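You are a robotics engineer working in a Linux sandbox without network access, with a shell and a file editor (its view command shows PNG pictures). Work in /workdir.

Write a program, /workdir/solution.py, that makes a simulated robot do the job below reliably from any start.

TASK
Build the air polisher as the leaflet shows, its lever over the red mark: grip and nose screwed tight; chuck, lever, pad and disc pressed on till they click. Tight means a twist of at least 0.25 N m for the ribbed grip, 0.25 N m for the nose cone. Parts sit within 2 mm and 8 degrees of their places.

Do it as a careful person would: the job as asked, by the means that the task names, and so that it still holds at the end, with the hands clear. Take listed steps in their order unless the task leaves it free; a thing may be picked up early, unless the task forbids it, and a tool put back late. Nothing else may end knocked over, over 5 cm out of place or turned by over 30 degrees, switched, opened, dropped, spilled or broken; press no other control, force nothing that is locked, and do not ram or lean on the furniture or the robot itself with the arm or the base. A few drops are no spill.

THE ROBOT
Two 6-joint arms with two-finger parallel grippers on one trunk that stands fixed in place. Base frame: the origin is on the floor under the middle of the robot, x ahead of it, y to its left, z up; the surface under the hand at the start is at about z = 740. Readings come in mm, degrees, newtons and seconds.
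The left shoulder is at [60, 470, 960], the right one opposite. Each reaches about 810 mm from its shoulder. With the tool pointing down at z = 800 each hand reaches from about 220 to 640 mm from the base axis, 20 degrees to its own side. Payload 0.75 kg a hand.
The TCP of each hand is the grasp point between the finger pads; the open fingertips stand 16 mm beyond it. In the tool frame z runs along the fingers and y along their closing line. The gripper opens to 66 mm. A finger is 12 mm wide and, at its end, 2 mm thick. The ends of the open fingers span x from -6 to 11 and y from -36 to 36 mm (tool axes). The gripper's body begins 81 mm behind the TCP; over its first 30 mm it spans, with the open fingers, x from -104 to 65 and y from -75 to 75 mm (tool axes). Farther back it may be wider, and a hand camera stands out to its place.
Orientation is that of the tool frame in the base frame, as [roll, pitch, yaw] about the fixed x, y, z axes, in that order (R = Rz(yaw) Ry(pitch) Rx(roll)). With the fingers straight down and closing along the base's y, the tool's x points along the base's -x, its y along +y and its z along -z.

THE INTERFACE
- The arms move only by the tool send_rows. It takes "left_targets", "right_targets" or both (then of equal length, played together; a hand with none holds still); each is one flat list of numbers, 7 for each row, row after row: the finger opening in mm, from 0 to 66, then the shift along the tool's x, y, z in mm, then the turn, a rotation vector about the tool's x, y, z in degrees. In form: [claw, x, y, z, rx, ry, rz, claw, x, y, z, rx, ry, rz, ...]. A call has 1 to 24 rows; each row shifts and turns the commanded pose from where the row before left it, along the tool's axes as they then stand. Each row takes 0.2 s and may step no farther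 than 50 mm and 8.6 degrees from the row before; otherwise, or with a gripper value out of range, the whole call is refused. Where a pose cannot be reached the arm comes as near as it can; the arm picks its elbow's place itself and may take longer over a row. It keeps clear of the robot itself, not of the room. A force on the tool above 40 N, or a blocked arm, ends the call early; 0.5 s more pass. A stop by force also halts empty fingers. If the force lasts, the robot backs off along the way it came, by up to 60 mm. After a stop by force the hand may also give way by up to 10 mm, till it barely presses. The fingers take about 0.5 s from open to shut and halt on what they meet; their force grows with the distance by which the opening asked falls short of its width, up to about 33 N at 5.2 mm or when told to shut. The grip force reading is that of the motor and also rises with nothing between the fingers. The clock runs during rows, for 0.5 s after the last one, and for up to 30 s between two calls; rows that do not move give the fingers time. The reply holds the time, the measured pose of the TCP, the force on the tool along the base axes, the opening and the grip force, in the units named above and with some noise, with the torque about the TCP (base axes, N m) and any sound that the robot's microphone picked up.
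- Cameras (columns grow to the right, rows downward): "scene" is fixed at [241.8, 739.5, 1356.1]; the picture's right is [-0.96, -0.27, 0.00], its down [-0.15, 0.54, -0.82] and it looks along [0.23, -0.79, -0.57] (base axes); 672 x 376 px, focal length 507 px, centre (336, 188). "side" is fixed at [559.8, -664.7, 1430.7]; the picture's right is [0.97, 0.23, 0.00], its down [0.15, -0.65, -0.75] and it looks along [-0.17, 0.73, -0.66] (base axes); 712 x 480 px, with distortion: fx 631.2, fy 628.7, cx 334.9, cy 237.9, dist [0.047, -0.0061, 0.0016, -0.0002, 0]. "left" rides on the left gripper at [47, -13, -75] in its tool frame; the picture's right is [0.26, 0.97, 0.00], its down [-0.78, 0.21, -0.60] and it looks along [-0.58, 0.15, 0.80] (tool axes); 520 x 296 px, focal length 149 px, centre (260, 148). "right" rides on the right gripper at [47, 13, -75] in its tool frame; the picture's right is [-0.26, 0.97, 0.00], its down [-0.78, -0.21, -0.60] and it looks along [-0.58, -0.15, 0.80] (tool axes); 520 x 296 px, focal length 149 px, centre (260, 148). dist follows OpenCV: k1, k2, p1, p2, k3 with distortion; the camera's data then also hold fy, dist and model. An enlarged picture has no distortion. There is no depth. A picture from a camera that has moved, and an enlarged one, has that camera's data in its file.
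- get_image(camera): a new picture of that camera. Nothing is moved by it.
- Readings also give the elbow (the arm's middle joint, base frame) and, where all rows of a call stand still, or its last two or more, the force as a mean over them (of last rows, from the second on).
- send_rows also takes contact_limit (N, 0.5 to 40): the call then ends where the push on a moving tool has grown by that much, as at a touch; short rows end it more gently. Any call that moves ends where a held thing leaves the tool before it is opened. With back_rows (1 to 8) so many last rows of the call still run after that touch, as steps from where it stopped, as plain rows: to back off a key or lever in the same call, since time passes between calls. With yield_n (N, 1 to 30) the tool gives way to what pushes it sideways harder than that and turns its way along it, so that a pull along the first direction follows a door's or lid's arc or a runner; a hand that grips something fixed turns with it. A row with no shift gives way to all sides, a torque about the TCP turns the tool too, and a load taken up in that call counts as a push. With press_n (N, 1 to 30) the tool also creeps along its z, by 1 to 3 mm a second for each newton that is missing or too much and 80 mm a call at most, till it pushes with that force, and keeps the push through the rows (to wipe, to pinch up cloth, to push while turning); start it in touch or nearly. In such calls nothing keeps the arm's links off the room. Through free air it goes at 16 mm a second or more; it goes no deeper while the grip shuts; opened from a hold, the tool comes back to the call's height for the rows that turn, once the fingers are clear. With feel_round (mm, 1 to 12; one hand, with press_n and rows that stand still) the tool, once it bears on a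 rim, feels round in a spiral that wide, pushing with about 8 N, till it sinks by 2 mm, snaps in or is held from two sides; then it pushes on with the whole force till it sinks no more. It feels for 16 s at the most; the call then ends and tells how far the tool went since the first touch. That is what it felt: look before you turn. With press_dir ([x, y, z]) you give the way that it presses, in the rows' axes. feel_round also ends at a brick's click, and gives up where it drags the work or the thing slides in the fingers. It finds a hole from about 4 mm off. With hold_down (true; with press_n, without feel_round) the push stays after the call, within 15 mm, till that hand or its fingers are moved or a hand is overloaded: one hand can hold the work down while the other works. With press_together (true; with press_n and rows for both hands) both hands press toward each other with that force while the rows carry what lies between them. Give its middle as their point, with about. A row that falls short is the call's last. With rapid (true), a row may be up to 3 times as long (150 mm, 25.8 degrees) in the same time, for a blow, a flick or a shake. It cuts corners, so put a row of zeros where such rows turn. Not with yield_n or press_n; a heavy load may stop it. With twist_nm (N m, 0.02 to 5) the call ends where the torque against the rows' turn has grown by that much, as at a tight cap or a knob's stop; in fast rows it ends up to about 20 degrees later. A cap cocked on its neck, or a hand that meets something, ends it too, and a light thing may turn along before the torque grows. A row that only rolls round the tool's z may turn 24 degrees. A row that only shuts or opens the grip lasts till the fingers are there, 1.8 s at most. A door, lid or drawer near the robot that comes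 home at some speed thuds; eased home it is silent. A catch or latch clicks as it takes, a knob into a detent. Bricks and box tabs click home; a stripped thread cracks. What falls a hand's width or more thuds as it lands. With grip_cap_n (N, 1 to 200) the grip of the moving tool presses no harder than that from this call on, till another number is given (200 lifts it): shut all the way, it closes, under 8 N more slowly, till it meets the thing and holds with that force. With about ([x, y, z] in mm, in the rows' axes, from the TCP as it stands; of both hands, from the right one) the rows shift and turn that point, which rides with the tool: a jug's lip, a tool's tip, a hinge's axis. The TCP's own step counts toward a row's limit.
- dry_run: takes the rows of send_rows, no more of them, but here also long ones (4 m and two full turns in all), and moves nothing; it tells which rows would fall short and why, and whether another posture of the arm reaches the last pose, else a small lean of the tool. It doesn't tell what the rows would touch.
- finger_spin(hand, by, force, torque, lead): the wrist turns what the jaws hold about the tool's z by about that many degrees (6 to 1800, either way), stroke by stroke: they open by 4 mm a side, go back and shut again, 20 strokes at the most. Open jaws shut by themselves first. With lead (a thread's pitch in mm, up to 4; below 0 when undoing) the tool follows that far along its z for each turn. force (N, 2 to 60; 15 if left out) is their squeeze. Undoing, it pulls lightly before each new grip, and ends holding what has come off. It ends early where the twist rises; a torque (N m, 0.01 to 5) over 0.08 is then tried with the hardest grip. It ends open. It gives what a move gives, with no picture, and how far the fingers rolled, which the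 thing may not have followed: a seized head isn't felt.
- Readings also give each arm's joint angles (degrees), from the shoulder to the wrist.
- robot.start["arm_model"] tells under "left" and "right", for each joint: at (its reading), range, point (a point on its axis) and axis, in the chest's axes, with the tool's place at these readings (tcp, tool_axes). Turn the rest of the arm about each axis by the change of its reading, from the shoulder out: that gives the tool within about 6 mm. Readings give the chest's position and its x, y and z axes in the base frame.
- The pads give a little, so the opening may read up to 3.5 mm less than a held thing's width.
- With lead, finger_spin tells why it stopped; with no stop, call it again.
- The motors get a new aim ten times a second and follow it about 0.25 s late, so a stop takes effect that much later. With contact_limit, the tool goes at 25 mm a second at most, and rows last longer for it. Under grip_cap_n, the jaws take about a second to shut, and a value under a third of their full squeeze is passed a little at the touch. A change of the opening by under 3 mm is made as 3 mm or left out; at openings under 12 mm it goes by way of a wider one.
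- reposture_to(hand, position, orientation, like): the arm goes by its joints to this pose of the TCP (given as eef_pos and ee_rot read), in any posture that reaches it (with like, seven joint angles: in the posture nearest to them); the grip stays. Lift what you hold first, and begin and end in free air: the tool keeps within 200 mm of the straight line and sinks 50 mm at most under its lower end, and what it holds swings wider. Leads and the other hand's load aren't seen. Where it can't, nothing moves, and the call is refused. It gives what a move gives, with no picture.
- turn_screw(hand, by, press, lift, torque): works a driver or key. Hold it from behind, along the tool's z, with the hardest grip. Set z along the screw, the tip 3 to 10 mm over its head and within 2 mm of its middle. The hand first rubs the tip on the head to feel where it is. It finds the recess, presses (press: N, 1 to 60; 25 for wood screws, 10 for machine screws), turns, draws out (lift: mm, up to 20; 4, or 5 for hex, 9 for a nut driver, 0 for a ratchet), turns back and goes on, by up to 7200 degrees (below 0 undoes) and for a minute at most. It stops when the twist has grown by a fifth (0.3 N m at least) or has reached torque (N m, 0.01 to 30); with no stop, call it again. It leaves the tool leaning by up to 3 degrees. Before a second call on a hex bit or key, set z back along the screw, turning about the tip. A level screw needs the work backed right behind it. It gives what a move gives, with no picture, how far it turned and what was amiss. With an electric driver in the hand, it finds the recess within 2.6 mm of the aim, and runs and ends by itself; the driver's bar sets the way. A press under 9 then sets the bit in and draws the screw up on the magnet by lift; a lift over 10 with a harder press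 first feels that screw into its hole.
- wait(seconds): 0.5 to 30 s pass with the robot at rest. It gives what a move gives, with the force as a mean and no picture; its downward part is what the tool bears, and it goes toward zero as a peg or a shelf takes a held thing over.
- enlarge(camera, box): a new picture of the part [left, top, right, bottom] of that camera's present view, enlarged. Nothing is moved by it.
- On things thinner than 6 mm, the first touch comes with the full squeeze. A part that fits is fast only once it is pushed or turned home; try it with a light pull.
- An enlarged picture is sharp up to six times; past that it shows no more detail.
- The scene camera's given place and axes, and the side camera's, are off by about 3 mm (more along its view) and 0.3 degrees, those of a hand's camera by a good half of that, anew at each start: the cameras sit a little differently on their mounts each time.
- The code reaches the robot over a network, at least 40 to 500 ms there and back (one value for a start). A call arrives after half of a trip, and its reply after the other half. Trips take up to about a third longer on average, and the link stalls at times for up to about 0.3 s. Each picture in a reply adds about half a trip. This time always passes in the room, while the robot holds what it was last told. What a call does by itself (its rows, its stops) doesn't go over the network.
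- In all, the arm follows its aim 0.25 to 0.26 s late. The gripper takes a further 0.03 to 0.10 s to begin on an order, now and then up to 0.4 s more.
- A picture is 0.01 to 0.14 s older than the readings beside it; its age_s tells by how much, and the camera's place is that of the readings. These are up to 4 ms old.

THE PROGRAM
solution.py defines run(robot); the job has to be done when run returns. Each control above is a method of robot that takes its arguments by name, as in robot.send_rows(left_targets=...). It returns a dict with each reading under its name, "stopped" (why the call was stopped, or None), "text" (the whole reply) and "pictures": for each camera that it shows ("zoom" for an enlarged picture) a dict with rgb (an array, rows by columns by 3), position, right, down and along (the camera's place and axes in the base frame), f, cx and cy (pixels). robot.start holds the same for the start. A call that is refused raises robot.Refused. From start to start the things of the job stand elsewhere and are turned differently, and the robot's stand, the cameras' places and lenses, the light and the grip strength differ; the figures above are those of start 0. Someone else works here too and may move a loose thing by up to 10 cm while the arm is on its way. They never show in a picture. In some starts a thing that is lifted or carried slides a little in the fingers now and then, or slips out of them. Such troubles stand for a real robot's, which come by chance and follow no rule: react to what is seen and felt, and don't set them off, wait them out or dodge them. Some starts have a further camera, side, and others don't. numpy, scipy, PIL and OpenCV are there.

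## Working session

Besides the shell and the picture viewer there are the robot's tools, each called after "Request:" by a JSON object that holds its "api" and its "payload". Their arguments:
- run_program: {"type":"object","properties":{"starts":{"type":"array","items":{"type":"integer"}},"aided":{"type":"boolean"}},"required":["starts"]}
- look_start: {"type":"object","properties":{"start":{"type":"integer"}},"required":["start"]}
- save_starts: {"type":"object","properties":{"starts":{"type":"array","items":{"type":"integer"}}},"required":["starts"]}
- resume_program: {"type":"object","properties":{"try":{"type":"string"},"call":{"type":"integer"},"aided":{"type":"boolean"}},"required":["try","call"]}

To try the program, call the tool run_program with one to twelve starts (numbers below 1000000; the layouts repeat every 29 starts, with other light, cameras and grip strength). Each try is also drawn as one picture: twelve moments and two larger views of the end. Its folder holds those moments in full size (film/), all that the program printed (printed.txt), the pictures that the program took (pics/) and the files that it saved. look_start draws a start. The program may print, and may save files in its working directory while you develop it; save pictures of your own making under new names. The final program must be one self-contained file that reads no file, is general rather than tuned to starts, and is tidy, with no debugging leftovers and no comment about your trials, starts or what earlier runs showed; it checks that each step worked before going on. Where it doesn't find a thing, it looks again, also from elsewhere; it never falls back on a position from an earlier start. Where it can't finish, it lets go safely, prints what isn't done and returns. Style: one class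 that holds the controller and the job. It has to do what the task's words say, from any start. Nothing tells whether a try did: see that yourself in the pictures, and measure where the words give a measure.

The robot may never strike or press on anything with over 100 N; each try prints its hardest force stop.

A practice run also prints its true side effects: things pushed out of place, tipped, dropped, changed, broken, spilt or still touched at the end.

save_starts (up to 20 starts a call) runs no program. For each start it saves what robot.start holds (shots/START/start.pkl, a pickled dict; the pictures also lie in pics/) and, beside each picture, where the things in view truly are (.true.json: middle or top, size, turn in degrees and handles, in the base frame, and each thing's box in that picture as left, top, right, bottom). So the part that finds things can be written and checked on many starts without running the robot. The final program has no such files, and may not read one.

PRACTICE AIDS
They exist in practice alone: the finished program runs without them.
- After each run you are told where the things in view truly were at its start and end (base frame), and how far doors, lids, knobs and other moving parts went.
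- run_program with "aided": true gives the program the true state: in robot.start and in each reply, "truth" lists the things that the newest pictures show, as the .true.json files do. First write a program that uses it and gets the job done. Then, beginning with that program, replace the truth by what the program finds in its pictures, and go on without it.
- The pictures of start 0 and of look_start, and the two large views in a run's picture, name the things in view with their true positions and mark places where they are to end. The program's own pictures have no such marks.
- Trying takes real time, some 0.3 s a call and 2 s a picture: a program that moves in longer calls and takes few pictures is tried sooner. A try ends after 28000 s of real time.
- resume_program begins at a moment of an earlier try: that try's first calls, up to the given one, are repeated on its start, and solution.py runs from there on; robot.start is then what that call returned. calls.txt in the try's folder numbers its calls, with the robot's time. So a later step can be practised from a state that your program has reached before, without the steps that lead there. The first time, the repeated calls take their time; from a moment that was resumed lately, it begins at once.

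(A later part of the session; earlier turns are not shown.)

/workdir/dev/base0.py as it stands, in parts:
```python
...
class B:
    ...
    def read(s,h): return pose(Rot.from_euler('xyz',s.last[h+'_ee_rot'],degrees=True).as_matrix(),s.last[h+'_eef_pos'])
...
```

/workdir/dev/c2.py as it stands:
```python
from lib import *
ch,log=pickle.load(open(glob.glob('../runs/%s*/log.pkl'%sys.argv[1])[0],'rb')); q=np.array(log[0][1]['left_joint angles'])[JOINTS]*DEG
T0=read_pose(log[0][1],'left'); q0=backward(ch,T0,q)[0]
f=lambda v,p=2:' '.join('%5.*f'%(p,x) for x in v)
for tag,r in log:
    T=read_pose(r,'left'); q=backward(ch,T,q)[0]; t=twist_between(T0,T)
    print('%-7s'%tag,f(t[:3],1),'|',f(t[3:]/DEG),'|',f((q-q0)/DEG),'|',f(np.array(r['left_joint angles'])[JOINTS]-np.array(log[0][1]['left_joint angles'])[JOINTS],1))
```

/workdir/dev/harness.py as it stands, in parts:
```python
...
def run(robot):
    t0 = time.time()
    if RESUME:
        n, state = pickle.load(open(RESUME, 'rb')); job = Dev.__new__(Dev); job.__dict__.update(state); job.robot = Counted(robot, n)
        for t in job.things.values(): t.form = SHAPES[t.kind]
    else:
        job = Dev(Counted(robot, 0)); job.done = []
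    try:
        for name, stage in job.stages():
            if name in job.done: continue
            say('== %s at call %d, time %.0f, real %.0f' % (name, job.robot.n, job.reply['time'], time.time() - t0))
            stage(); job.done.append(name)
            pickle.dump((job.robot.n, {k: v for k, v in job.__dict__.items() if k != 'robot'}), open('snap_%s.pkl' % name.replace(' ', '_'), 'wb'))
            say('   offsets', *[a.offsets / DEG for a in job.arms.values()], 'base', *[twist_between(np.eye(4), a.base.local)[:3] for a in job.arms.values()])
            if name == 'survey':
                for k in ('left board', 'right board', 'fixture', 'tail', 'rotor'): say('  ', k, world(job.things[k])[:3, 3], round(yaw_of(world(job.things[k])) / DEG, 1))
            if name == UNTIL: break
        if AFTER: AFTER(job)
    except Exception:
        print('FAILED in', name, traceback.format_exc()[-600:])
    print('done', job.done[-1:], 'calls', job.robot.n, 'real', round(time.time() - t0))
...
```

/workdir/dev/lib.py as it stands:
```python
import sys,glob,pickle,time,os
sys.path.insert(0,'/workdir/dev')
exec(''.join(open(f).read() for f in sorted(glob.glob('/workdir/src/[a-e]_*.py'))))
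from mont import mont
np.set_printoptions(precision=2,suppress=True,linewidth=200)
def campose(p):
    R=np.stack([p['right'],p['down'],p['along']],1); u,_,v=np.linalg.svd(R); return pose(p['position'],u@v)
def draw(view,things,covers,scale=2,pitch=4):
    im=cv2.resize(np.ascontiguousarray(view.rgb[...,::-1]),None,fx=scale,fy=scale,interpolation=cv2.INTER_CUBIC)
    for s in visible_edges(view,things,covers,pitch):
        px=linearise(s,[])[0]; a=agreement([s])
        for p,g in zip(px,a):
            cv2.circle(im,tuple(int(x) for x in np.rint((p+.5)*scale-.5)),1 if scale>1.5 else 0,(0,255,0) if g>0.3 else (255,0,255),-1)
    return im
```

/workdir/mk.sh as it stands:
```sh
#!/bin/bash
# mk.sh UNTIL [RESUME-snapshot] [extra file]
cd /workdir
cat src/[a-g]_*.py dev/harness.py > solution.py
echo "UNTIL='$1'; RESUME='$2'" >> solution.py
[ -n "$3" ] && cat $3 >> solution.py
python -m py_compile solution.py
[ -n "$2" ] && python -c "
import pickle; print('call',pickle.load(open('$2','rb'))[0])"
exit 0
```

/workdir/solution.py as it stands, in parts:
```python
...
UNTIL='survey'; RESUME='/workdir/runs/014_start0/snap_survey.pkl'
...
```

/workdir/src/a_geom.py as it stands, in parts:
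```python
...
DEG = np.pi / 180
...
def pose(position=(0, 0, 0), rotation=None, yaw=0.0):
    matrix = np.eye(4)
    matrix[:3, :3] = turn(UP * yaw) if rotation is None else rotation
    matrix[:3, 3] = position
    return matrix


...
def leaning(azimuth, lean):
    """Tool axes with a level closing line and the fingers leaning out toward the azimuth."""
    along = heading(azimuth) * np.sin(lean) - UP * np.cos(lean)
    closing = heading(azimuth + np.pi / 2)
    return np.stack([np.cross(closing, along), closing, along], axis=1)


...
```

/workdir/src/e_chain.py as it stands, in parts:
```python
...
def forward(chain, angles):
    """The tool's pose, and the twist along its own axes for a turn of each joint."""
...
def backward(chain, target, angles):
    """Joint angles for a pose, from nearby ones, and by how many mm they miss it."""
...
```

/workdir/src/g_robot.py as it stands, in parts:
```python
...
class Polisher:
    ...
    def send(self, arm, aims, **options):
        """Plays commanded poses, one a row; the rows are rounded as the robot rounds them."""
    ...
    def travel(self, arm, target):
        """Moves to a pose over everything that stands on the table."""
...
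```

```bash
cd /workdir/dev; python c2.py 015
```

```text
wait      0.0   0.0   0.0 |  0.00  0.00  0.00 |  0.00  0.00  0.00  0.00  0.00  0.00 |   0.0   0.0   0.0   0.0   0.0   0.0
wait      0.0   0.0   0.0 |  0.00  0.00  0.00 |  0.00  0.00  0.00  0.00  0.00  0.00 |   0.0   0.0   0.0   0.0   0.0   0.0
wait      0.1  -0.1  -0.0 |  0.00  0.00  0.00 |  0.01 -0.02  0.03 -0.01 -0.01  0.01 |   0.0   0.0   0.0   0.0   0.0  -0.1
wait      0.1  -0.2   0.1 |  0.00  0.00  0.00 |  0.02 -0.01  0.03 -0.02 -0.03  0.03 |   0.0   0.0   0.0   0.0   0.0  -0.1
wait      0.1  -0.2   0.1 |  0.00  0.00  0.00 |  0.02 -0.01  0.03 -0.02 -0.03  0.03 |   0.0   0.0   0.0   0.0   0.0  -0.1
zero      0.0  -0.3   0.1 |  0.00  0.00  0.00 |  0.03  0.01  0.00 -0.02 -0.01  0.04 |   0.0   0.0   0.0   0.0   0.0  -0.1
zero      0.0  -0.3   0.1 |  0.00  0.00  0.00 |  0.03  0.01  0.00 -0.02 -0.01  0.04 |   0.0   0.0  -0.1   0.0   0.0  -0.1
zero      0.0  -0.3   0.1 |  0.00  0.00  0.00 |  0.03  0.01  0.00 -0.02 -0.01  0.04 |   0.0   0.0  -0.1   0.0   0.0  -0.1
zero      0.0  -0.3   0.1 |  0.00  0.00  0.00 |  0.03  0.01  0.00 -0.02 -0.01  0.04 |   0.0   0.0  -0.1   0.0   0.0  -0.1
zero      0.0  -0.3   0.1 |  0.00  0.00  0.00 |  0.03  0.01  0.00 -0.02 -0.01  0.04 |   0.0   0.0  -0.1   0.0   0.0  -0.1
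zero10    0.1  -0.4   0.2 |  0.00  0.00  0.00 |  0.05  0.02  0.01 -0.03 -0.02  0.06 |   0.0   0.0  -0.1   0.0   0.0  -0.1
zero10    0.1  -0.5   0.1 |  0.00  0.00  0.00 |  0.05  0.00  0.04 -0.04 -0.04  0.07 |   0.0   0.0  -0.1   0.0   0.0  -0.1
zero10    0.1  -0.6   0.2 |  0.00  0.00  0.00 |  0.06  0.02  0.01 -0.04 -0.02  0.08 |   0.0   0.0  -0.1   0.0   0.0  -0.1
zero10    0.2  -0.6   0.2 |  0.00  0.00  0.00 |  0.07  0.01  0.04 -0.05 -0.05  0.10 |   0.0   0.0  -0.1   0.1   0.0  -0.1
z.1       0.2  -0.6   0.2 |  0.00  0.00  0.00 |  0.07  0.01  0.04 -0.05 -0.05  0.10 |   0.0   0.0  -0.1   0.1   0.0  -0.1
z.1       0.2  -0.6   0.2 |  0.00  0.00  0.00 |  0.07  0.01  0.04 -0.05 -0.05  0.10 |   0.0   0.0  -0.1   0.1   0.0  -0.1
z.1       0.1  -0.7   0.3 |  0.00  0.00  0.00 |  0.08  0.03  0.01 -0.05 -0.04  0.11 |   0.0   0.0  -0.1   0.1   0.0  -0.1
z.1       0.2  -0.8   0.2 |  0.00  0.00  0.00 |  0.08  0.01  0.04 -0.06 -0.05  0.12 |   0.1   0.0  -0.1   0.1   0.0  -0.1
z.1       0.2  -0.8   0.3 |  0.00  0.00  0.00 |  0.08  0.02  0.05 -0.06 -0.06  0.12 |   0.1   0.0  -0.1   0.1   0.0  -0.1
z.1       0.2  -0.8   0.3 |  0.00  0.00  0.00 |  0.08  0.02  0.05 -0.06 -0.06  0.12 |   0.1   0.0  -0.1   0.1   0.0  -0.1
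z.1x10    0.2  -0.8   0.3 |  0.00  0.00  0.00 |  0.08  0.02  0.05 -0.06 -0.06  0.12 |   0.1   0.0  -0.1   0.1   0.0  -0.1
z.1x10    0.2  -0.9   0.3 |  0.05 -0.00  0.09 |  0.08  0.02  0.05  0.02 -0.06 -0.03 |   0.1   0.0  -0.1   0.1   0.0  -0.1
z.1x10    0.2  -0.9   0.4 |  0.05  0.10  0.09 |  0.08  0.08 -0.09  0.01  0.11 -0.03 |   0.1   0.0  -0.1   0.1   0.0  -0.1
z.1x10    0.2  -1.0   0.5 |  0.05  0.10  0.09 |  0.09  0.11 -0.11  0.00  0.11 -0.01 |   0.1   0.1  -0.1   0.1   0.0  -0.1
z.1x10    0.3  -1.0   0.6 |  0.05  0.10  0.09 |  0.09  0.11 -0.11  0.00  0.09 -0.01 |   0.1   0.1  -0.1   0.1   0.0  -0.1
z.1x10    0.3  -1.1   0.6 |  0.05  0.10  0.09 |  0.10  0.10 -0.08 -0.00  0.08 -0.00 |   0.1   0.1  -0.1   0.1   0.0  -0.1
z.5x2     0.3  -1.1   0.6 |  0.05  0.10  0.09 |  0.10  0.10 -0.08 -0.00  0.08 -0.00 |   0.1   0.1  -0.1   0.1   0.0  -0.1
z.5x2     0.3  -1.1   0.6 |  0.05  0.10  0.09 |  0.10  0.10 -0.08 -0.00  0.08 -0.00 |   0.1   0.1  -0.1   0.1   0.0  -0.1
z.5x2     0.3  -1.1   0.6 |  0.05  0.10  0.09 |  0.10  0.11 -0.11 -0.01  0.10  0.01 |   0.1   0.1  -0.1   0.1   0.0  -0.1
z.5x2     0.3  -1.1   0.6 |  0.05  0.10  0.09 |  0.10  0.11 -0.11 -0.01  0.10  0.01 |   0.1   0.1  -0.1   0.1   0.0  -0.1
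z.5x2     0.3  -1.1   0.6 |  0.05  0.10  0.09 |  0.10  0.11 -0.11 -0.01  0.10  0.01 |   0.1   0.1  -0.1   0.1   0.0  -0.1
z.5x2     0.3  -1.1   0.6 |  0.05  0.10  0.09 |  0.10  0.11 -0.11 -0.01  0.10  0.01 |   0.1   0.1  -0.1   0.1   0.0  -0.1
z1x2      0.4  -1.2   0.7 |  0.05  0.10  0.09 |  0.11  0.11 -0.07 -0.01  0.07  0.02 |   0.1   0.1  -0.1   0.1   0.0  -0.1
z1x2      0.4  -1.2   0.7 |  0.05  0.10  0.09 |  0.11  0.11 -0.07 -0.01  0.07  0.02 |   0.1   0.1  -0.1   0.1   0.0  -0.1
z1x2      0.4  -1.2   0.7 |  0.05  0.10  0.09 |  0.11  0.11 -0.07 -0.01  0.07  0.02 |   0.1   0.1  -0.1   0.1   0.0  -0.1
z1x2      0.4  -1.2   0.7 |  0.05  0.10  0.09 |  0.11  0.11 -0.07 -0.01  0.07  0.02 |   0.1   0.1  -0.1   0.1   0.0  -0.1
z1x2      0.3  -1.1   0.7 |  0.05  0.10  0.09 |  0.10  0.12 -0.10 -0.01  0.08  0.01 |   0.1   0.1  -0.1   0.1   0.0  -0.1
z1x2      0.3  -1.1   0.6 |  0.05  0.10  0.09 |  0.10  0.11 -0.11 -0.01  0.10  0.01 |   0.1   0.1  -0.1   0.1   0.0  -0.1
z1x10     0.2  -1.0   0.7 |  0.05  0.10  0.09 |  0.09  0.15 -0.17  0.00  0.12 -0.02 |   0.1   0.1  -0.1   0.1   0.0  -0.1
z1x10     0.2  -1.1   0.7 |  0.05  0.10  0.09 |  0.10  0.15 -0.17 -0.01  0.12  0.01 |   0.1   0.1  -0.1   0.1   0.0  -0.1
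z1x10     0.2  -1.1   0.7 |  0.05  0.10  0.09 |  0.10  0.15 -0.17 -0.01  0.12  0.01 |   0.1   0.1  -0.1   0.1   0.0  -0.1
z1x10     0.3  -1.2   0.7 |  0.05  0.10  0.09 |  0.11  0.14 -0.13 -0.01  0.10  0.02 |   0.1   0.1  -0.1   0.1   0.0  -0.1
z1x10     0.4  -1.3   0.8 |  0.05  0.10  0.09 |  0.12  0.13 -0.10 -0.02  0.07  0.03 |   0.1   0.1  -0.1   0.1   0.0  -0.1
z1x10     0.2  -1.4   0.7 |  0.05  0.10  0.09 |  0.13  0.14 -0.14 -0.02  0.10  0.04 |   0.1   0.1  -0.1   0.1   0.0  -0.1
wait4     0.0  -1.1   0.8 |  0.05  0.10  0.09 |  0.10  0.18 -0.23 -0.01  0.15  0.00 |   0.1   0.1  -0.2   0.1   0.0  -0.1
wait4    -0.1  -1.1   0.8 |  0.05  0.10  0.09 |  0.10  0.21 -0.29 -0.01  0.18  0.00 |   0.1   0.2  -0.3   0.1   0.1  -0.1
wait4    -0.1  -1.0   0.9 |  0.05  0.10  0.09 |  0.09  0.23 -0.32 -0.00  0.20 -0.01 |   0.1   0.2  -0.3   0.1   0.1  -0.1
wait4    -0.2  -1.1   0.9 |  0.05  0.10  0.09 |  0.10  0.24 -0.35 -0.01  0.21  0.00 |   0.1   0.2  -0.3   0.1   0.1  -0.1
y.3      -0.2  -1.1   1.0 |  0.05  0.10  0.09 |  0.10  0.25 -0.35 -0.01  0.20  0.00 |   0.1   0.2  -0.3   0.1   0.1  -0.1
y.3      -0.1  -1.0   1.0 |  0.05  0.10  0.09 |  0.09  0.23 -0.32 -0.00  0.18 -0.01 |   0.1   0.2  -0.3   0.1   0.1  -0.1
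y.3      -0.1  -1.0   1.0 |  0.05  0.10  0.09 |  0.09  0.23 -0.32 -0.00  0.18 -0.01 |   0.1   0.2  -0.3   0.1   0.1  -0.1
y.3      -0.1  -1.0   1.0 |  0.05  0.10  0.09 |  0.09  0.23 -0.32 -0.00  0.18 -0.01 |   0.1   0.2  -0.3   0.1   0.1  -0.1
y.3      -0.0  -1.1   0.9 |  0.05  0.10  0.09 |  0.10  0.22 -0.29 -0.01  0.17  0.00 |   0.1   0.2  -0.3   0.1   0.1  -0.1
y.3      -0.0  -1.1   0.9 |  0.05  0.10  0.09 |  0.10  0.22 -0.29 -0.01  0.17  0.00 |   0.1   0.2  -0.3   0.2   0.1  -0.2
y.3       0.0  -1.1   1.0 |  0.15  0.10  0.09 |  0.06  0.23 -0.29  0.17  0.16 -0.15 |   0.1   0.2  -0.3   0.2   0.1  -0.2
y.3       0.0  -1.1   1.0 |  0.10  0.10  0.00 |  0.08  0.23 -0.29  0.08  0.16  0.01 |   0.1   0.2  -0.2   0.2   0.1  -0.2
y.3       0.1  -1.1   0.9 |  0.10  0.10  0.00 |  0.08  0.20 -0.22  0.08  0.13  0.01 |   0.1   0.2  -0.2   0.2   0.0  -0.2
y.3       0.1  -1.1   1.0 |  0.15  0.10  0.09 |  0.06  0.21 -0.25  0.17  0.15 -0.17 |   0.0   0.2  -0.2   0.3   0.0  -0.3
y.3       0.1  -1.1   1.0 |  0.15  0.10  0.09 |  0.06  0.21 -0.25  0.17  0.15 -0.17 |   0.0   0.2  -0.2   0.3   0.0  -0.3
y.3       0.1  -1.1   1.0 |  0.15 -0.00  0.09 |  0.06  0.15 -0.11  0.18 -0.04 -0.17 |   0.0   0.2  -0.2   0.3   0.0  -0.3
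y-.3      0.0  -1.0   1.0 |  0.15 -0.00  0.09 |  0.05  0.17 -0.14  0.19 -0.02 -0.18 |   0.0   0.2  -0.2   0.3   0.0  -0.3
y-.3      0.0  -0.9   0.9 |  0.15 -0.00  0.09 |  0.04  0.15 -0.12  0.19 -0.02 -0.19 |   0.0   0.2  -0.2   0.3   0.0  -0.3
y-.3      0.0  -0.9   0.9 |  0.15 -0.00  0.09 |  0.04  0.15 -0.12  0.19 -0.02 -0.19 |   0.0   0.2  -0.2   0.3   0.0  -0.3
y-.3      0.0  -0.8   0.9 |  0.15 -0.00  0.09 |  0.03  0.15 -0.12  0.20 -0.03 -0.21 |   0.0   0.1  -0.2   0.3   0.0  -0.3
y-.3      0.0  -0.8   0.9 |  0.15  0.10  0.09 |  0.03  0.20 -0.26  0.19  0.16 -0.21 |   0.0   0.1  -0.2   0.3   0.0  -0.3
y-.3      0.1  -0.8   0.8 |  0.15  0.10  0.09 |  0.04  0.19 -0.23  0.19  0.15 -0.20 |   0.0   0.1  -0.2   0.3   0.0  -0.3
y-.3      0.1  -0.8   0.8 |  0.15 -0.00  0.09 |  0.03  0.13 -0.09  0.20 -0.04 -0.20 |   0.0   0.1  -0.2   0.3   0.0  -0.3
y-.3     -0.0  -0.8   0.8 |  0.15 -0.00  0.09 |  0.03  0.14 -0.12  0.20 -0.01 -0.21 |   0.0   0.1  -0.2   0.3   0.0  -0.3
y-.3     -0.0  -0.8   0.8 |  0.15 -0.00  0.09 |  0.03  0.14 -0.12  0.20 -0.01 -0.21 |   0.0   0.1  -0.2   0.3   0.0  -0.3
y-.3     -0.0  -0.8   0.8 |  0.15  0.10  0.09 |  0.03  0.20 -0.26  0.19  0.17 -0.21 |   0.0   0.1  -0.2   0.3   0.0  -0.3
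y-.3      0.2  -0.8   0.8 |  0.15  0.10  0.09 |  0.03  0.17 -0.20  0.19  0.13 -0.21 |   0.0   0.1  -0.2   0.3   0.0  -0.3
y-.3      0.2  -0.9   0.8 |  0.15  0.10  0.09 |  0.04  0.17 -0.20  0.18  0.13 -0.19 |   0.0   0.1  -0.2   0.2   0.0  -0.3
rz.1      0.2  -1.0   0.8 |  0.05  0.10  0.09 |  0.09  0.15 -0.16  0.00  0.11 -0.02 |   0.0   0.1  -0.2   0.2   0.0  -0.2
rz.1      0.2  -1.0   0.8 |  0.05  0.10  0.09 |  0.09  0.15 -0.16  0.00  0.11 -0.02 |   0.1   0.1  -0.1   0.2   0.0  -0.2
rz.1      0.1  -1.1   0.9 |  0.05 -0.01  0.43 |  0.10  0.12 -0.07 -0.00 -0.06 -0.34 |   0.1   0.1  -0.1   0.2  -0.1  -0.5
rz.1      0.1  -1.2   0.8 |  0.15 -0.01  0.43 |  0.07  0.11 -0.05  0.17 -0.07 -0.49 |   0.1   0.1  -0.1   0.2  -0.1  -0.6
rz.1      0.2  -1.3   0.9 |  0.15 -0.01  0.43 |  0.09  0.12 -0.04  0.16 -0.08 -0.47 |   0.1   0.1  -0.1   0.2  -0.1  -0.6
rz.1      0.3  -1.4   1.0 |  0.15 -0.01  0.43 |  0.09  0.11 -0.01  0.15 -0.11 -0.46 |   0.1   0.1   0.0   0.3  -0.1  -0.6
rz.1      0.3  -1.4   1.0 |  0.15 -0.01  0.43 |  0.09  0.11 -0.01  0.15 -0.11 -0.46 |   0.1   0.1   0.0   0.3  -0.1  -0.6
rz.1      0.3  -1.5   0.9 |  0.15 -0.01  0.43 |  0.10  0.10  0.02  0.15 -0.12 -0.45 |   0.1   0.1   0.0   0.3  -0.2  -0.6
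rz-.1     0.4  -1.6   0.9 |  0.15 -0.01  0.43 |  0.11  0.08  0.05  0.14 -0.14 -0.44 |   0.1   0.1   0.0   0.3  -0.2  -0.6
rz-.1     0.4  -1.6   0.9 |  0.15 -0.01  0.43 |  0.11  0.08  0.05  0.14 -0.14 -0.44 |   0.1   0.1   0.0   0.3  -0.2  -0.6
rz-.1     0.4  -1.6   0.9 |  0.15 -0.01  0.43 |  0.11  0.08  0.05  0.14 -0.14 -0.44 |   0.1   0.1   0.0   0.3  -0.2  -0.6
rz-.1     0.4  -1.6   0.9 |  0.15 -0.01  0.43 |  0.11  0.08  0.05  0.14 -0.14 -0.44 |   0.1   0.1   0.0   0.3  -0.2  -0.6
rz-.1     0.4  -1.6   0.9 |  0.20 -0.01  0.52 |  0.09  0.08  0.05  0.23 -0.14 -0.61 |   0.1   0.1   0.0   0.3  -0.2  -0.6
rz-.1     0.4  -1.6   0.9 |  0.20 -0.01  0.52 |  0.09  0.08  0.05  0.23 -0.14 -0.61 |   0.1   0.1   0.0   0.3  -0.2  -0.6
rz-.1     0.4  -1.6   0.9 |  0.20 -0.01  0.52 |  0.09  0.08  0.05  0.23 -0.14 -0.61 |   0.1   0.1   0.0   0.3  -0.2  -0.6
rz-.1     0.8  -1.6   0.8 |  0.15  0.10  0.09 |  0.11  0.05  0.09  0.13 -0.04 -0.09 |   0.1   0.0   0.0   0.3  -0.1  -0.3
rz5       0.7  -2.5   0.8 | -0.00  0.07  0.87 |  0.27  0.06  0.08 -0.20 -0.07 -0.49 |   0.2   0.0   0.0   0.0  -0.1  -0.7
rz5       0.8  -2.4   0.7 |  0.10  0.09  0.52 |  0.21  0.03  0.13 -0.02 -0.07 -0.32 |   0.2   0.0   0.0   0.1   0.0  -0.5
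rz5       0.7  -2.3   0.7 |  0.05  0.09  0.44 |  0.23  0.04  0.09 -0.10 -0.04 -0.17 |   0.2   0.0   0.0   0.2   0.0  -0.5
rz5       0.4  -2.4   1.0 |  0.10 -0.02  0.69 |  0.22  0.09  0.06 -0.02 -0.16 -0.49 |   0.2   0.0   0.1   0.2  -0.3  -0.7
```

```bash
cd /workdir; grep -v "want\|fit #.*[0-9]$" runs/015_start0/log.txt | cut -c1-170 | grep -v offsets | head -130; python - <<'E'
s=open('dev/harness.py').read()
s=s.replace("            if name in job.done: continue\n","            if UNTIL in job.done: break\n            if name in job.done: continue\n").replace("            if name == UNTIL: break\n","")
open('dev/harness.py','w').write(s)
s=open('mk.sh').read()
s=s.replace("RESUME='$2'","RESUME='${2:+/workdir/$2}'")
open('mk.sh','w').write(s)
E
./mk.sh survey runs/014_start0/snap_survey.pkl dev/e6.py
```

```text
== tail at call 11, time 19, real 0
    settle True 1 calls [ 0.35 -0.67 -1.24] [-0.15 -0.7   0.19]
    settle False 5 calls [ 0.7  -0.29  0.47] [-0.15 -0.57 -0.44]
    grip #23 0.0 47.1 32.5
      fit #33 ['right'] fixture n=266 0.23 REJECTED
    settle True 4 calls [-0.01 -0.2  -0.21] [-0.1  -0.25  0.14]
      fit #39 ['right'] fixture n=169 0.18 REJECTED
    settle False 5 calls [-0.33 -0.93 -2.44] [ 0.06 -0.38  0.28]
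  aligned [-0.33 -0.93 -0.94]
  entered [-0.51 -0.43 -4.51] [-4.2, -4.5, -4.4]
      fit #47 ['right'] fixture n=204 0.24 REJECTED
  seen [ 1.05  0.8  -4.57]
  down [0.02 0.49 0.73] [-2.8, -2.6, -0.9]
    grip #50 61.8 62.1 0.1
    grip #52 66.0 66.0 0.0
  placed [-0.08  0.2   0.44] [-0.25 -0.17  0.13]
== lower bearing at call 54, time 106, real 78
    settle True 1 calls [0.67 0.47 0.19] [ 0.42 -0.17 -0.04]
    settle False 5 calls [-0.1  -0.56  0.38] [ 0.02 -0.49  0.15]
    grip #66 0.0 19.3 32.8
    settle False 5 calls [-0.18  1.35 -3.28] [-0.1  -0.04  0.16]
    settle False 5 calls [-0.53  0.18 -0.68] [-0.38 -0.07  0.24]
  aligned [-0.53  0.18  0.82]
  entered [ 0.19  0.46 -2.18] [-2.6, 3.1, -1.2]
  seen [ 0.72 -0.65 -1.77]
  down [0.4  0.77 0.33] [-4.7, 4.2, 0.5]
    grip #95 36 36.3 0.1
    grip #97 66.0 66.0 0.1
  placed [ 0.05 -0.32  0.39] [  0.01   0.09 -26.87]
== ring at call 99, time 199, real 150
    settle True 2 calls [ 0.3  -0.43  0.37] [-0.45 -0.4   0.02]
    settle True 1 calls [ 0.01  0.21 -0.27] [-0.25 -0.49  0.12]
    grip #108 0.0 55.7 32.8
    settle True 3 calls [ 0.13 -0.26 -0.5 ] [-0.24 -0.12 -0.02]
    settle False 5 calls [-0.1  -0.84 -0.31] [-0.06 -0.29 -0.18]
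  aligned [-0.1  -0.84  1.19]
  entered [-1.55 -0.39 -5.82] [-1.2, -0.3, -0.1]
  seen [-0.39 -0.3  -5.31]
  down [0.26 0.38 0.67] [-1.3, -1.4, 2.2]
    grip #134 66.0 65.5 0.0
    grip #136 66.0 65.5 0.0
  placed [ 0.52 -0.08  0.62] [-0.12  0.01 65.41]
== pin at call 138, time 269, real 209
    settle True 1 calls [-0.24  0.88 -0.5 ] [ 0.45 -0.35 -0.22]
    settle True 1 calls [-0.05  0.05  0.32] [ 0.43 -0.16  0.14]
    grip #146 0.0 3.5 32.8
    settle True 2 calls [ 0.36 -0.05 -1.19] [0.32 0.1  0.07]
    settle False 5 calls [ 0.31 -1.49  1.56] [ 0.11  0.24 -0.38]
  aligned [ 0.31 -1.49  3.06]
  entered [ 0.33  0.1  -2.87] [-1.6, 2.2, 0.1]
  seen [ 0.24 -0.55 -2.96]
  down [ 0.84 -0.33 -0.1 ] [-4.1, 4.0, -0.3]
    grip #171 19 19.6 0.0
    grip #173 66.0 66.0 0.0
  placed [-0.59 -0.06  0.33] [ -0.35  -2.87 -10.59]
== lower plate at call 175, time 340, real 271
    settle True 1 calls [ 0.94 -0.04  1.11] [ 0.34 -0.15  0.17]
    settle True 3 calls [ 0.18 -0.24  0.94] [ 0.22 -0.27  0.07]
    grip #186 0.0 46.7 33.3
    settle True 2 calls [ 0.28 -0.15  1.18] [ 0.33 -0.11 -0.06]
    settle False 5 calls [-0.66  0.83 -0.85] [ 0.44 -0.68 -0.14]
  aligned [-0.66  0.83  0.65]
  entered [ 0.71  0.44 -6.59] [3.1, -3.2, -0.5]
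  seen [ 0.37 -0.31 -6.97]
    settle False 5 calls [-0.56 -0.1  -0.49] [0.11 0.19 0.13]
    settle False 5 calls [ 1.12  0.36 -1.49] [ 0.38 -0.04 -0.34]
  aligned [1.12 0.36 0.01]
  entered [ 1.05  0.59 -3.48] [-4.2, 3.8, -1.5]
  seen [ 0.71 -0.16 -3.43]
  down [1.4  0.62 0.93] [-5.4, 6.5, -1.1]
    grip #228 61.8 61.9 0.0
    grip #230 66.0 65.8 0.0
  placed [ 0.64 -0.27  0.38] [ 0.1  -0.09  0.  ]
== rotor at call 232, time 444, real 374
    settle True 1 calls [ 0.19  0.87 -0.22] [ 0.11 -0.53  0.13]
    settle True 2 calls [ 0.07 -0.01  0.68] [-0.18 -0.55  0.49]
    grip #242 0.0 7.1 33.1
    settle True 2 calls [ 0.24 -0.13  0.12] [ 0.03 -0.17  0.6 ]
    settle False 5 calls [-0.49  0.18 -0.1 ] [ 0.37 -0.31  0.05]
  aligned [-0.49  0.18  1.4 ]
  entered [-0.75  0.47 -6.6 ] [0.7, -0.7, -2.6]
  seen [-0.76 -0.41 -6.61]
  down [ 1.26 -0.51  0.17] [-0.6, -0.3, -0.9]
    grip #267 22 22.3 0.1
    grip #269 66.0 66.0 0.1
  placed [ 0.15 -0.77  0.58] [0.19 0.01 0.37]
== cylinder at call 271, time 522, real 452
    settle True 3 calls [-0.91 -0.04 -0.5 ] [-0.26 -0.54 -0.14]
    settle False 5 calls [ 0.91 -0.66  0.65] [-0.13 -0.23 -0.05]
    grip #286 0.0 47.1 32.7
    settle False 5 calls [0.53 0.04 0.76] [0.28 0.23 0.22]
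    settle False 5 calls [ 0.45 -0.15  1.03] [0.33 0.05 0.06]
  aligned [ 0.45 -0.15  2.53]
  entered [ 0.4  -2.21 -3.06] [0.8, -1.7, -1.9]
      fit #313 ['left'] rotor n=14 0.09 REJECTED
  seen [ 0.34 -2.69 -2.81]
  down [10.6  -9.94 38.78] [-2.7, 1.7, 14.7]
    grip #318 61.8 62.3 0.2
    grip #320 66.0 66.0 0.0
      fit #321 ['right'] pin+6 n=604 0.11 REJECTED
      fit #322 ['left'] pin+6 n=681 0.13 REJECTED
  placed [-0.  0.  0.] [ 0.12  0.17 -0.7 ]
   #420 every row is in reach
every row is in reach
done ['cylinder'] calls 420 real 883
call 11
```

Request:
{"api": "resume_program", "payload": {"try": "014_start0", "call": 11}}

```text
start 0: the program ran to its end; ended at 197 s after 97 calls; force stops 0; side effects: none; picture: runs/016_start0/film.png
truly, at the start (base frame, mm): tail head middle [341.0, -118.0, 771.0], turned -94.0 degrees; exhaust ring middle [328.0, -257.0, 760.0], turned -94.0 degrees; locating pin middle [533.0, 113.0, 779.0], turned -92.0 degrees; ball bearing middle [381.0, 175.0, 762.0], turned -92.0 degrees; end plate middle [385.0, 249.0, 760.0], turned -92.0 degrees; ball bearing middle [434.0, 174.0, 762.0], turned -92.0 degrees; end plate middle [459.0, 247.0, 760.0], turned -92.0 degrees; motor cylinder middle [535.0, 245.0, 776.0], turned -92.0 degrees; rotor middle [530.0, 171.0, 796.0], turned -92.0 degrees; vane middle [379.0, 117.0, 765.0], turned -92.0 degrees; vane middle [415.0, 116.0, 765.0], turned -92.0 degrees; vane middle [451.0, 115.0, 765.0], turned -92.0 degrees; vane middle [487.0, 114.0, 765.0], turned -92.0 degrees; shaft spacer middle [480.0, 172.0, 764.0], turned -92.0 degrees; ribbed grip middle [480.0, -263.0, 794.0], turned -94.0 degrees; nose cone middle [422.0, -163.0, 771.0], turned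 -94.0 degrees
truly, at the end (base frame, mm): tail head middle [341.0, -118.0, 771.0], turned -94.0 degrees; exhaust ring middle [328.0, -257.0, 760.0], turned -94.0 degrees; locating pin middle [533.0, 113.0, 779.0], turned -92.0 degrees; ball bearing middle [381.0, 175.0, 762.0], turned -92.0 degrees; end plate middle [385.0, 249.0, 760.0], turned -92.0 degrees; ball bearing middle [434.0, 174.0, 762.0], turned -92.0 degrees; end plate middle [459.0, 247.0, 760.0], turned -92.0 degrees; motor cylinder middle [535.0, 245.0, 776.0], turned -92.0 degrees; rotor middle [530.0, 171.0, 796.0], turned -92.0 degrees; vane middle [379.0, 117.0, 765.0], turned -92.0 degrees; vane middle [415.0, 116.0, 765.0], turned -92.0 degrees; vane middle [451.0, 115.0, 765.0], turned -92.0 degrees; vane middle [487.0, 114.0, 765.0], turned -92.0 degrees; shaft spacer middle [480.0, 172.0, 764.0], turned -92.0 degrees; ribbed grip middle [480.0, -263.0, 794.0], turned -94.0 degrees; nose cone middle [422.0, -163.0, 771.0], turned -94.0 degrees
every row is in reach
done ['survey'] calls 108 real 95
```

```bash
cd /workdir/dev; python c2.py 016 | cut -c1-85
```

```text
wait      0.0   0.0   0.0 |  0.00  0.00  0.00 |  0.00  0.00  0.00  0.00  0.00  0.00 |
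wait     -0.0   0.0  -0.1 |  0.00  0.00  0.00 | -0.00 -0.01 -0.01  0.00  0.01 -0.00 |
wait     -0.0   0.0  -0.1 |  0.00  0.00  0.00 | -0.00 -0.01 -0.01  0.00  0.01 -0.00 |
wait     -0.0   0.0  -0.1 |  0.00  0.00  0.00 | -0.00 -0.01 -0.01  0.00  0.01 -0.00 |
wait     -0.0   0.0  -0.1 |  0.00  0.00  0.00 | -0.00 -0.01 -0.01  0.00  0.01 -0.00 |
zero     -0.0   0.0  -0.1 |  0.00  0.00  0.00 | -0.00 -0.01 -0.01  0.00  0.01 -0.00 |
zero     -0.0   0.0  -0.1 |  0.00  0.00  0.00 | -0.00 -0.01 -0.01  0.00  0.01 -0.00 |
zero     -0.0   0.0  -0.1 |  0.00  0.00  0.00 | -0.00 -0.01 -0.01  0.00  0.01 -0.00 |
zero     -0.1   0.0  -0.2 |  0.00  0.00  0.00 | -0.00 -0.02 -0.01  0.00  0.03 -0.00 |
zero     -0.1   0.0  -0.2 |  0.00  0.00  0.00 | -0.00 -0.02 -0.01  0.00  0.03 -0.00 |
zero10   -0.1   0.0  -0.2 |  0.00  0.00  0.00 | -0.00 -0.02 -0.01  0.00  0.03 -0.00 |
zero10   -0.1   0.0  -0.2 |  0.00  0.00  0.00 | -0.00 -0.02 -0.01  0.00  0.03 -0.00 |
zero10   -0.1   0.0  -0.3 |  0.00  0.00  0.00 | -0.00 -0.02 -0.02  0.00  0.04 -0.00 |
zero10   -0.1   0.0  -0.3 |  0.00  0.00  0.00 | -0.00 -0.02 -0.02  0.00  0.04 -0.00 |
z.1      -0.2  -0.1  -0.2 |  0.00  0.00  0.00 |  0.01 -0.01 -0.05 -0.00  0.06  0.01 |
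z.1      -0.2  -0.1  -0.2 |  0.00  0.00  0.00 |  0.01 -0.01 -0.05 -0.00  0.06  0.01 |
z.1      -0.2  -0.1  -0.2 |  0.00 -0.10 -0.00 |  0.01 -0.06  0.09 -0.00 -0.13  0.01 |
z.1      -0.2  -0.1  -0.2 |  0.00 -0.10 -0.00 |  0.01 -0.06  0.09 -0.00 -0.13  0.01 |
z.1      -0.3  -0.1  -0.3 |  0.00 -0.10 -0.00 |  0.01 -0.07  0.08  0.00 -0.12  0.01 |
z.1      -0.3  -0.1  -0.3 |  0.00 -0.10 -0.00 |  0.01 -0.07  0.08  0.00 -0.12  0.01 |
z.1x10   -0.4  -0.0  -0.2 |  0.00 -0.10 -0.00 |  0.01 -0.04  0.03  0.00 -0.09  0.01 |
z.1x10   -0.4  -0.0  -0.2 |  0.00 -0.10 -0.00 |  0.01 -0.04  0.03  0.00 -0.09  0.01 |
z.1x10   -0.4  -0.0  -0.2 |  0.00 -0.10 -0.00 |  0.01 -0.04  0.03  0.00 -0.09  0.01 |
z.1x10   -0.3  -0.1  -0.3 |  0.00 -0.10 -0.00 |  0.01 -0.05  0.05 -0.00 -0.10  0.02 |
z.1x10   -0.3  -0.1  -0.3 |  0.00 -0.10 -0.00 |  0.01 -0.05  0.05 -0.00 -0.10  0.02 |
z.1x10   -0.3  -0.1  -0.2 |  0.00 -0.10 -0.00 |  0.01 -0.05  0.06 -0.01 -0.11  0.02 |
z.5x2    -0.3  -0.1  -0.2 |  0.00 -0.10 -0.00 |  0.01 -0.05  0.06 -0.01 -0.11  0.02 |
z.5x2    -0.3  -0.2  -0.2 |  0.00 -0.10 -0.00 |  0.02 -0.03  0.03 -0.01 -0.10  0.03 |
z.5x2    -0.4  -0.2  -0.2 |  0.00 -0.10 -0.00 |  0.02 -0.04  0.02 -0.01 -0.09  0.03 |
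z.5x2    -0.4  -0.2  -0.2 |  0.00 -0.10 -0.00 |  0.02 -0.04  0.02 -0.01 -0.09  0.03 |
z.5x2    -0.4  -0.2  -0.2 |  0.00 -0.10 -0.00 |  0.02 -0.04  0.02 -0.01 -0.09  0.03 |
z.5x2    -0.5  -0.3  -0.2 |  0.00 -0.10 -0.00 |  0.03 -0.02 -0.01 -0.01 -0.07  0.04 |
z1x2     -0.4  -0.3  -0.1 |  0.00 -0.10 -0.00 |  0.03 -0.01 -0.00 -0.01 -0.08  0.04 |
z1x2     -0.4  -0.3  -0.1 |  0.00 -0.10 -0.00 |  0.03 -0.01 -0.00 -0.01 -0.08  0.04 |
z1x2     -0.4  -0.3  -0.1 |  0.00 -0.10 -0.00 |  0.03 -0.01 -0.00 -0.01 -0.08  0.04 |
z1x2     -0.5  -0.2  -0.1 | -0.10 -0.10 -0.00 |  0.06  0.00 -0.03 -0.18 -0.08  0.19 |
z1x2     -0.4  -0.3  -0.1 | -0.10 -0.10 -0.00 |  0.06 -0.01  0.00 -0.19 -0.09  0.20 |
z1x2     -0.4  -0.3  -0.1 |  0.00 -0.10 -0.00 |  0.03 -0.01 -0.00 -0.01 -0.08  0.04 |
z1x10    -0.4  -0.3  -0.0 | -0.10 -0.10 -0.00 |  0.06 -0.01  0.01 -0.19 -0.10  0.20 |
z1x10    -0.5  -0.2  -0.1 | -0.10 -0.10 -0.00 |  0.06  0.02 -0.06 -0.19 -0.06  0.20 |
z1x10    -0.4  -0.3  -0.0 | -0.10 -0.10 -0.00 |  0.06 -0.01  0.01 -0.19 -0.10  0.20 |
z1x10    -0.3  -0.3   0.0 | -0.10 -0.10 -0.00 |  0.06  0.00  0.01 -0.19 -0.12  0.20 |
z1x10    -0.3  -0.3   0.1 | -0.10 -0.10 -0.00 |  0.06  0.01  0.02 -0.19 -0.13  0.20 |
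z1x10    -0.3  -0.3   0.1 | -0.10 -0.10 -0.00 |  0.06  0.01  0.02 -0.19 -0.13  0.20 |
wait4    -0.1  -0.3   0.2 |  0.00 -0.10 -0.00 |  0.03 -0.01  0.08 -0.02 -0.17  0.04 |
wait4    -0.2  -0.3   0.2 | -0.10 -0.10 -0.00 |  0.07  0.00  0.05 -0.19 -0.16  0.21 |
wait4    -0.2  -0.3   0.1 | -0.10 -0.10 -0.00 |  0.07 -0.01  0.05 -0.19 -0.14  0.21 |
wait4    -0.2  -0.3   0.1 | -0.10 -0.10 -0.00 |  0.07 -0.01  0.05 -0.19 -0.14  0.21 |
y.3      -0.2  -0.3   0.1 | -0.10 -0.10 -0.00 |  0.07 -0.01  0.05 -0.19 -0.14  0.21 |
y.3      -0.2  -0.3   0.1 | -0.10 -0.10 -0.00 |  0.07 -0.01  0.05 -0.19 -0.14  0.21 |
y.3      -0.2  -0.3   0.2 |  0.00 -0.10 -0.00 |  0.04  0.00  0.05 -0.02 -0.15  0.05 |
y.3      -0.2  -0.2   0.2 |  0.00 -0.10 -0.00 |  0.02  0.00  0.05 -0.01 -0.15  0.03 |
y.3      -0.1  -0.1   0.2 |  0.00 -0.10 -0.00 |  0.01 -0.02  0.08 -0.01 -0.17  0.02 |
y.3      -0.2   0.8   0.0 | -0.05 -0.10 -0.09 | -0.07 -0.02  0.05 -0.02 -0.13  0.05 |
y.3      -0.2   0.9   0.0 | -0.05 -0.10 -0.09 | -0.08 -0.01  0.03 -0.01 -0.12  0.04 |
y.3      -0.3   0.9   0.1 | -0.05 -0.10 -0.09 | -0.08  0.01 -0.00 -0.01 -0.10  0.02 |
y.3      -0.4   1.8   0.1 | -0.05 -0.10 -0.09 | -0.17  0.03 -0.05  0.06 -0.08 -0.10 |
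y.3      -0.4   1.9   0.2 | -0.05 -0.10 -0.09 | -0.18  0.05 -0.08  0.06 -0.07 -0.11 |
y.3      -0.4   1.9   0.2 | -0.05 -0.10 -0.09 | -0.18  0.05 -0.08  0.06 -0.07 -0.11 |
y.3      -0.3   1.9   0.1 | -0.05 -0.10 -0.09 | -0.19  0.03 -0.05  0.07 -0.08 -0.12 |
y-.3     -0.3   2.1   0.1 | -0.05 -0.10 -0.09 | -0.20  0.03 -0.05  0.08 -0.09 -0.15 |
y-.3     -0.3   2.1   0.2 | -0.05 -0.10 -0.09 | -0.20  0.04 -0.04  0.08 -0.10 -0.14 |
y-.3     -0.2   2.1   0.2 | -0.05 -0.10 -0.09 | -0.21  0.02 -0.01  0.08 -0.11 -0.15 |
y-.3     -0.2   2.1   0.2 | -0.05 -0.10 -0.09 | -0.21  0.02 -0.01  0.08 -0.11 -0.15 |
y-.3     -0.2   2.1   0.2 | -0.05 -0.10 -0.09 | -0.21  0.02 -0.01  0.08 -0.11 -0.15 |
y-.3     -0.3   2.1   0.1 | -0.05 -0.10 -0.09 | -0.20  0.03 -0.05  0.08 -0.09 -0.15 |
y-.3     -0.3   2.1   0.1 | -0.05 -0.10 -0.09 | -0.20  0.03 -0.05  0.08 -0.09 -0.15 |
y-.3     -0.2   2.0   0.2 | -0.05 -0.10 -0.09 | -0.20  0.02 -0.01  0.07 -0.11 -0.13 |
y-.3     -0.2   2.0   0.2 | -0.05 -0.10 -0.09 | -0.20  0.02 -0.01  0.07 -0.11 -0.13 |
y-.3     -0.3   1.6   0.2 | -0.05 -0.10 -0.09 | -0.15  0.03 -0.02  0.04 -0.11 -0.07 |
y-.3     -0.3   1.4   0.1 | -0.05 -0.10 -0.09 | -0.14  0.02 -0.03  0.03 -0.09 -0.05 |
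y-.3     -0.4   1.4   0.1 | -0.05 -0.10 -0.09 | -0.13  0.04 -0.06  0.02 -0.08 -0.04 |
rz.1     -0.4   1.4   0.1 | -0.05 -0.10 -0.09 | -0.13  0.04 -0.06  0.02 -0.08 -0.04 |
rz.1     -0.3   1.3   0.2 | -0.05 -0.10 -0.09 | -0.12  0.03 -0.02  0.02 -0.11 -0.03 |
rz.1     -0.2   1.2   0.2 | -0.06 -0.11  0.26 | -0.11  0.01  0.02 -0.00 -0.14 -0.36 |
rz.1     -0.0   1.1   0.3 | -0.06 -0.01  0.26 | -0.09  0.05 -0.05 -0.02 -0.01 -0.33 |
rz.1      0.0   1.1   0.4 | -0.06 -0.01  0.26 | -0.09  0.06 -0.04 -0.02 -0.03 -0.33 |
rz.1      0.1   1.0   0.4 | -0.06 -0.01  0.26 | -0.08  0.05 -0.01 -0.02 -0.05 -0.32 |
rz.1      0.2   0.9   0.4 | -0.06 -0.01  0.26 | -0.08  0.03  0.02 -0.03 -0.07 -0.31 |
rz.1      0.2   0.9   0.4 | -0.01 -0.02  0.53 | -0.09  0.03  0.03  0.04 -0.08 -0.64 |
rz-.1     0.2   0.8   0.4 | -0.01 -0.02  0.53 | -0.08  0.03  0.03  0.03 -0.08 -0.62 |
rz-.1     0.1   0.7   0.3 | -0.01 -0.02  0.53 | -0.07  0.04 -0.01  0.03 -0.05 -0.61 |
rz-.1     0.4  -0.0   0.1 |  0.19 -0.01  0.35 | -0.07 -0.04  0.14  0.33 -0.10 -0.65 |
rz-.1     0.2  -0.0   0.1 |  0.19 -0.01  0.35 | -0.07 -0.02  0.08  0.33 -0.06 -0.65 |
rz-.1     0.2  -0.0   0.0 |  0.19 -0.01  0.35 | -0.07 -0.03  0.07  0.33 -0.05 -0.65 |
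rz-.1     0.1   0.1  -0.0 |  0.19 -0.01  0.35 | -0.08 -0.02  0.03  0.34 -0.02 -0.67 |
rz-.1     0.0   0.0   0.0 |  0.19 -0.01  0.35 | -0.07 -0.00  0.00  0.33 -0.01 -0.66 |
rz-.1     0.2   0.1  -0.1 |  0.20  0.10  0.00 | -0.08  0.01 -0.06  0.34  0.15 -0.33 |
rz5       0.2   0.1  -0.1 |  0.19  0.08  0.53 | -0.07  0.00 -0.04  0.32  0.12 -0.83 |
rz5      -0.7   0.3  -0.3 |  0.14 -0.11  0.26 | -0.08  0.01 -0.10  0.27 -0.01 -0.53 |
rz5      -0.6  -0.0  -0.3 |  0.14 -0.11  0.26 | -0.05 -0.02 -0.04  0.25 -0.05 -0.49 |
rz5      -0.4   0.3  -0.1 |  0.09 -0.11  0.35 | -0.07 -0.02  0.02  0.19 -0.10 -0.54 |
```

```bash
cd /workdir; cat runs/016_start0/pics/*_zoom.json 2>/dev/null | head -c 400; cat $(ls runs/015_start0/pics/*zoom.json | head -1); cat > dev/e7.py <<'E'
def AFTER(job):
    arm=job.arms['left']; R=job.robot; log=[]
    T=pose((480,20,880),leaning(-47*DEG,30*DEG))
    job.travel(arm,T); R.wait(seconds=10)
    c=backward(arm.chain,arm.aim,arm.angles)[0]
    def go(j,d):
        c[j]+=d*DEG
        job.send(arm,[forward(arm.chain,c)[0]])
        log.append((j,backward(arm.chain,arm.aim,c)[0],{k:v for k,v in job.reply.items() if k!='pictures'}))
    for j,st,pre,n in ((0,.02,.1,22),(2,.04,.3,25),(3,.05,.1,28),(4,.05,.1,28),(5,.05,.1,28),(1,.04,1.3,25)):
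        go(j,-pre)
        for k in range(n): go(j,-st)
        go(j,2*pre)
        for k in range(n): go(j,st)
        go(j,-pre)
    pickle.dump((arm.chain,log),open('log.pkl','wb'))
E
./mk.sh survey runs/014_start0/snap_survey.pkl dev/e7.py
```

```text
{"position": [303.8, -161.8, 950.3], "right": [-0.5331, 0.8258, 0.1842], "down": [0.4669, 0.1057, 0.8779], "along": [0.7055, 0.5541, -0.4419], "f": 461.6, "cx": 261.2, "cy": 250.1, "age_s": 0.036}{"position": [304.0, -162.1, 950.2], "right": [-0.5334, 0.8257, 0.1838], "down": [0.4666, 0.1059, 0.8781], "along": [0.7055, 0.5542, -0.4418], "f": 461.6, "cx": 261.2, "cy": 250.1, "age_s": 0.036}call 11
```

Request:
{"api": "resume_program", "payload": {"try": "014_start0", "call": 11}}

```text
start 0: the program ran to its end; ended at 289 s after 332 calls; force stops 0; side effects: none; picture: runs/017_start0/film.png
truly, at the start (base frame, mm): tail head middle [341.0, -118.0, 771.0], turned -94.0 degrees; exhaust ring middle [328.0, -257.0, 760.0], turned -94.0 degrees; locating pin middle [533.0, 113.0, 779.0], turned -92.0 degrees; ball bearing middle [381.0, 175.0, 762.0], turned -92.0 degrees; end plate middle [385.0, 249.0, 760.0], turned -92.0 degrees; ball bearing middle [434.0, 174.0, 762.0], turned -92.0 degrees; end plate middle [459.0, 247.0, 760.0], turned -92.0 degrees; motor cylinder middle [535.0, 245.0, 776.0], turned -92.0 degrees; rotor middle [530.0, 171.0, 796.0], turned -92.0 degrees; vane middle [379.0, 117.0, 765.0], turned -92.0 degrees; vane middle [415.0, 116.0, 765.0], turned -92.0 degrees; vane middle [451.0, 115.0, 765.0], turned -92.0 degrees; vane middle [487.0, 114.0, 765.0], turned -92.0 degrees; shaft spacer middle [480.0, 172.0, 764.0], turned -92.0 degrees; ribbed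 grip middle [480.0, -263.0, 794.0], turned -94.0 degrees; nose cone middle [422.0, -163.0, 771.0], turned -94.0 degrees
truly, at the end (base frame, mm): tail head middle [341.0, -118.0, 771.0], turned -94.0 degrees; exhaust ring middle [328.0, -257.0, 760.0], turned -94.0 degrees; locating pin middle [533.0, 113.0, 779.0], turned -92.0 degrees; ball bearing middle [381.0, 175.0, 762.0], turned -92.0 degrees; end plate middle [385.0, 249.0, 760.0], turned -92.0 degrees; ball bearing middle [434.0, 174.0, 762.0], turned -92.0 degrees; end plate middle [459.0, 247.0, 760.0], turned -92.0 degrees; motor cylinder middle [535.0, 245.0, 776.0], turned -92.0 degrees; rotor middle [530.0, 171.0, 796.0], turned -92.0 degrees; vane middle [379.0, 117.0, 765.0], turned -92.0 degrees; vane middle [415.0, 116.0, 765.0], turned -92.0 degrees; vane middle [451.0, 115.0, 765.0], turned -92.0 degrees; vane middle [487.0, 114.0, 765.0], turned -92.0 degrees; shaft spacer middle [480.0, 172.0, 764.0], turned -92.0 degrees; ribbed grip middle [480.0, -263.0, 794.0], turned -94.0 degrees; nose cone middle [422.0, -163.0, 771.0], turned -94.0 degrees
done ['survey'] calls 343 real 166
```

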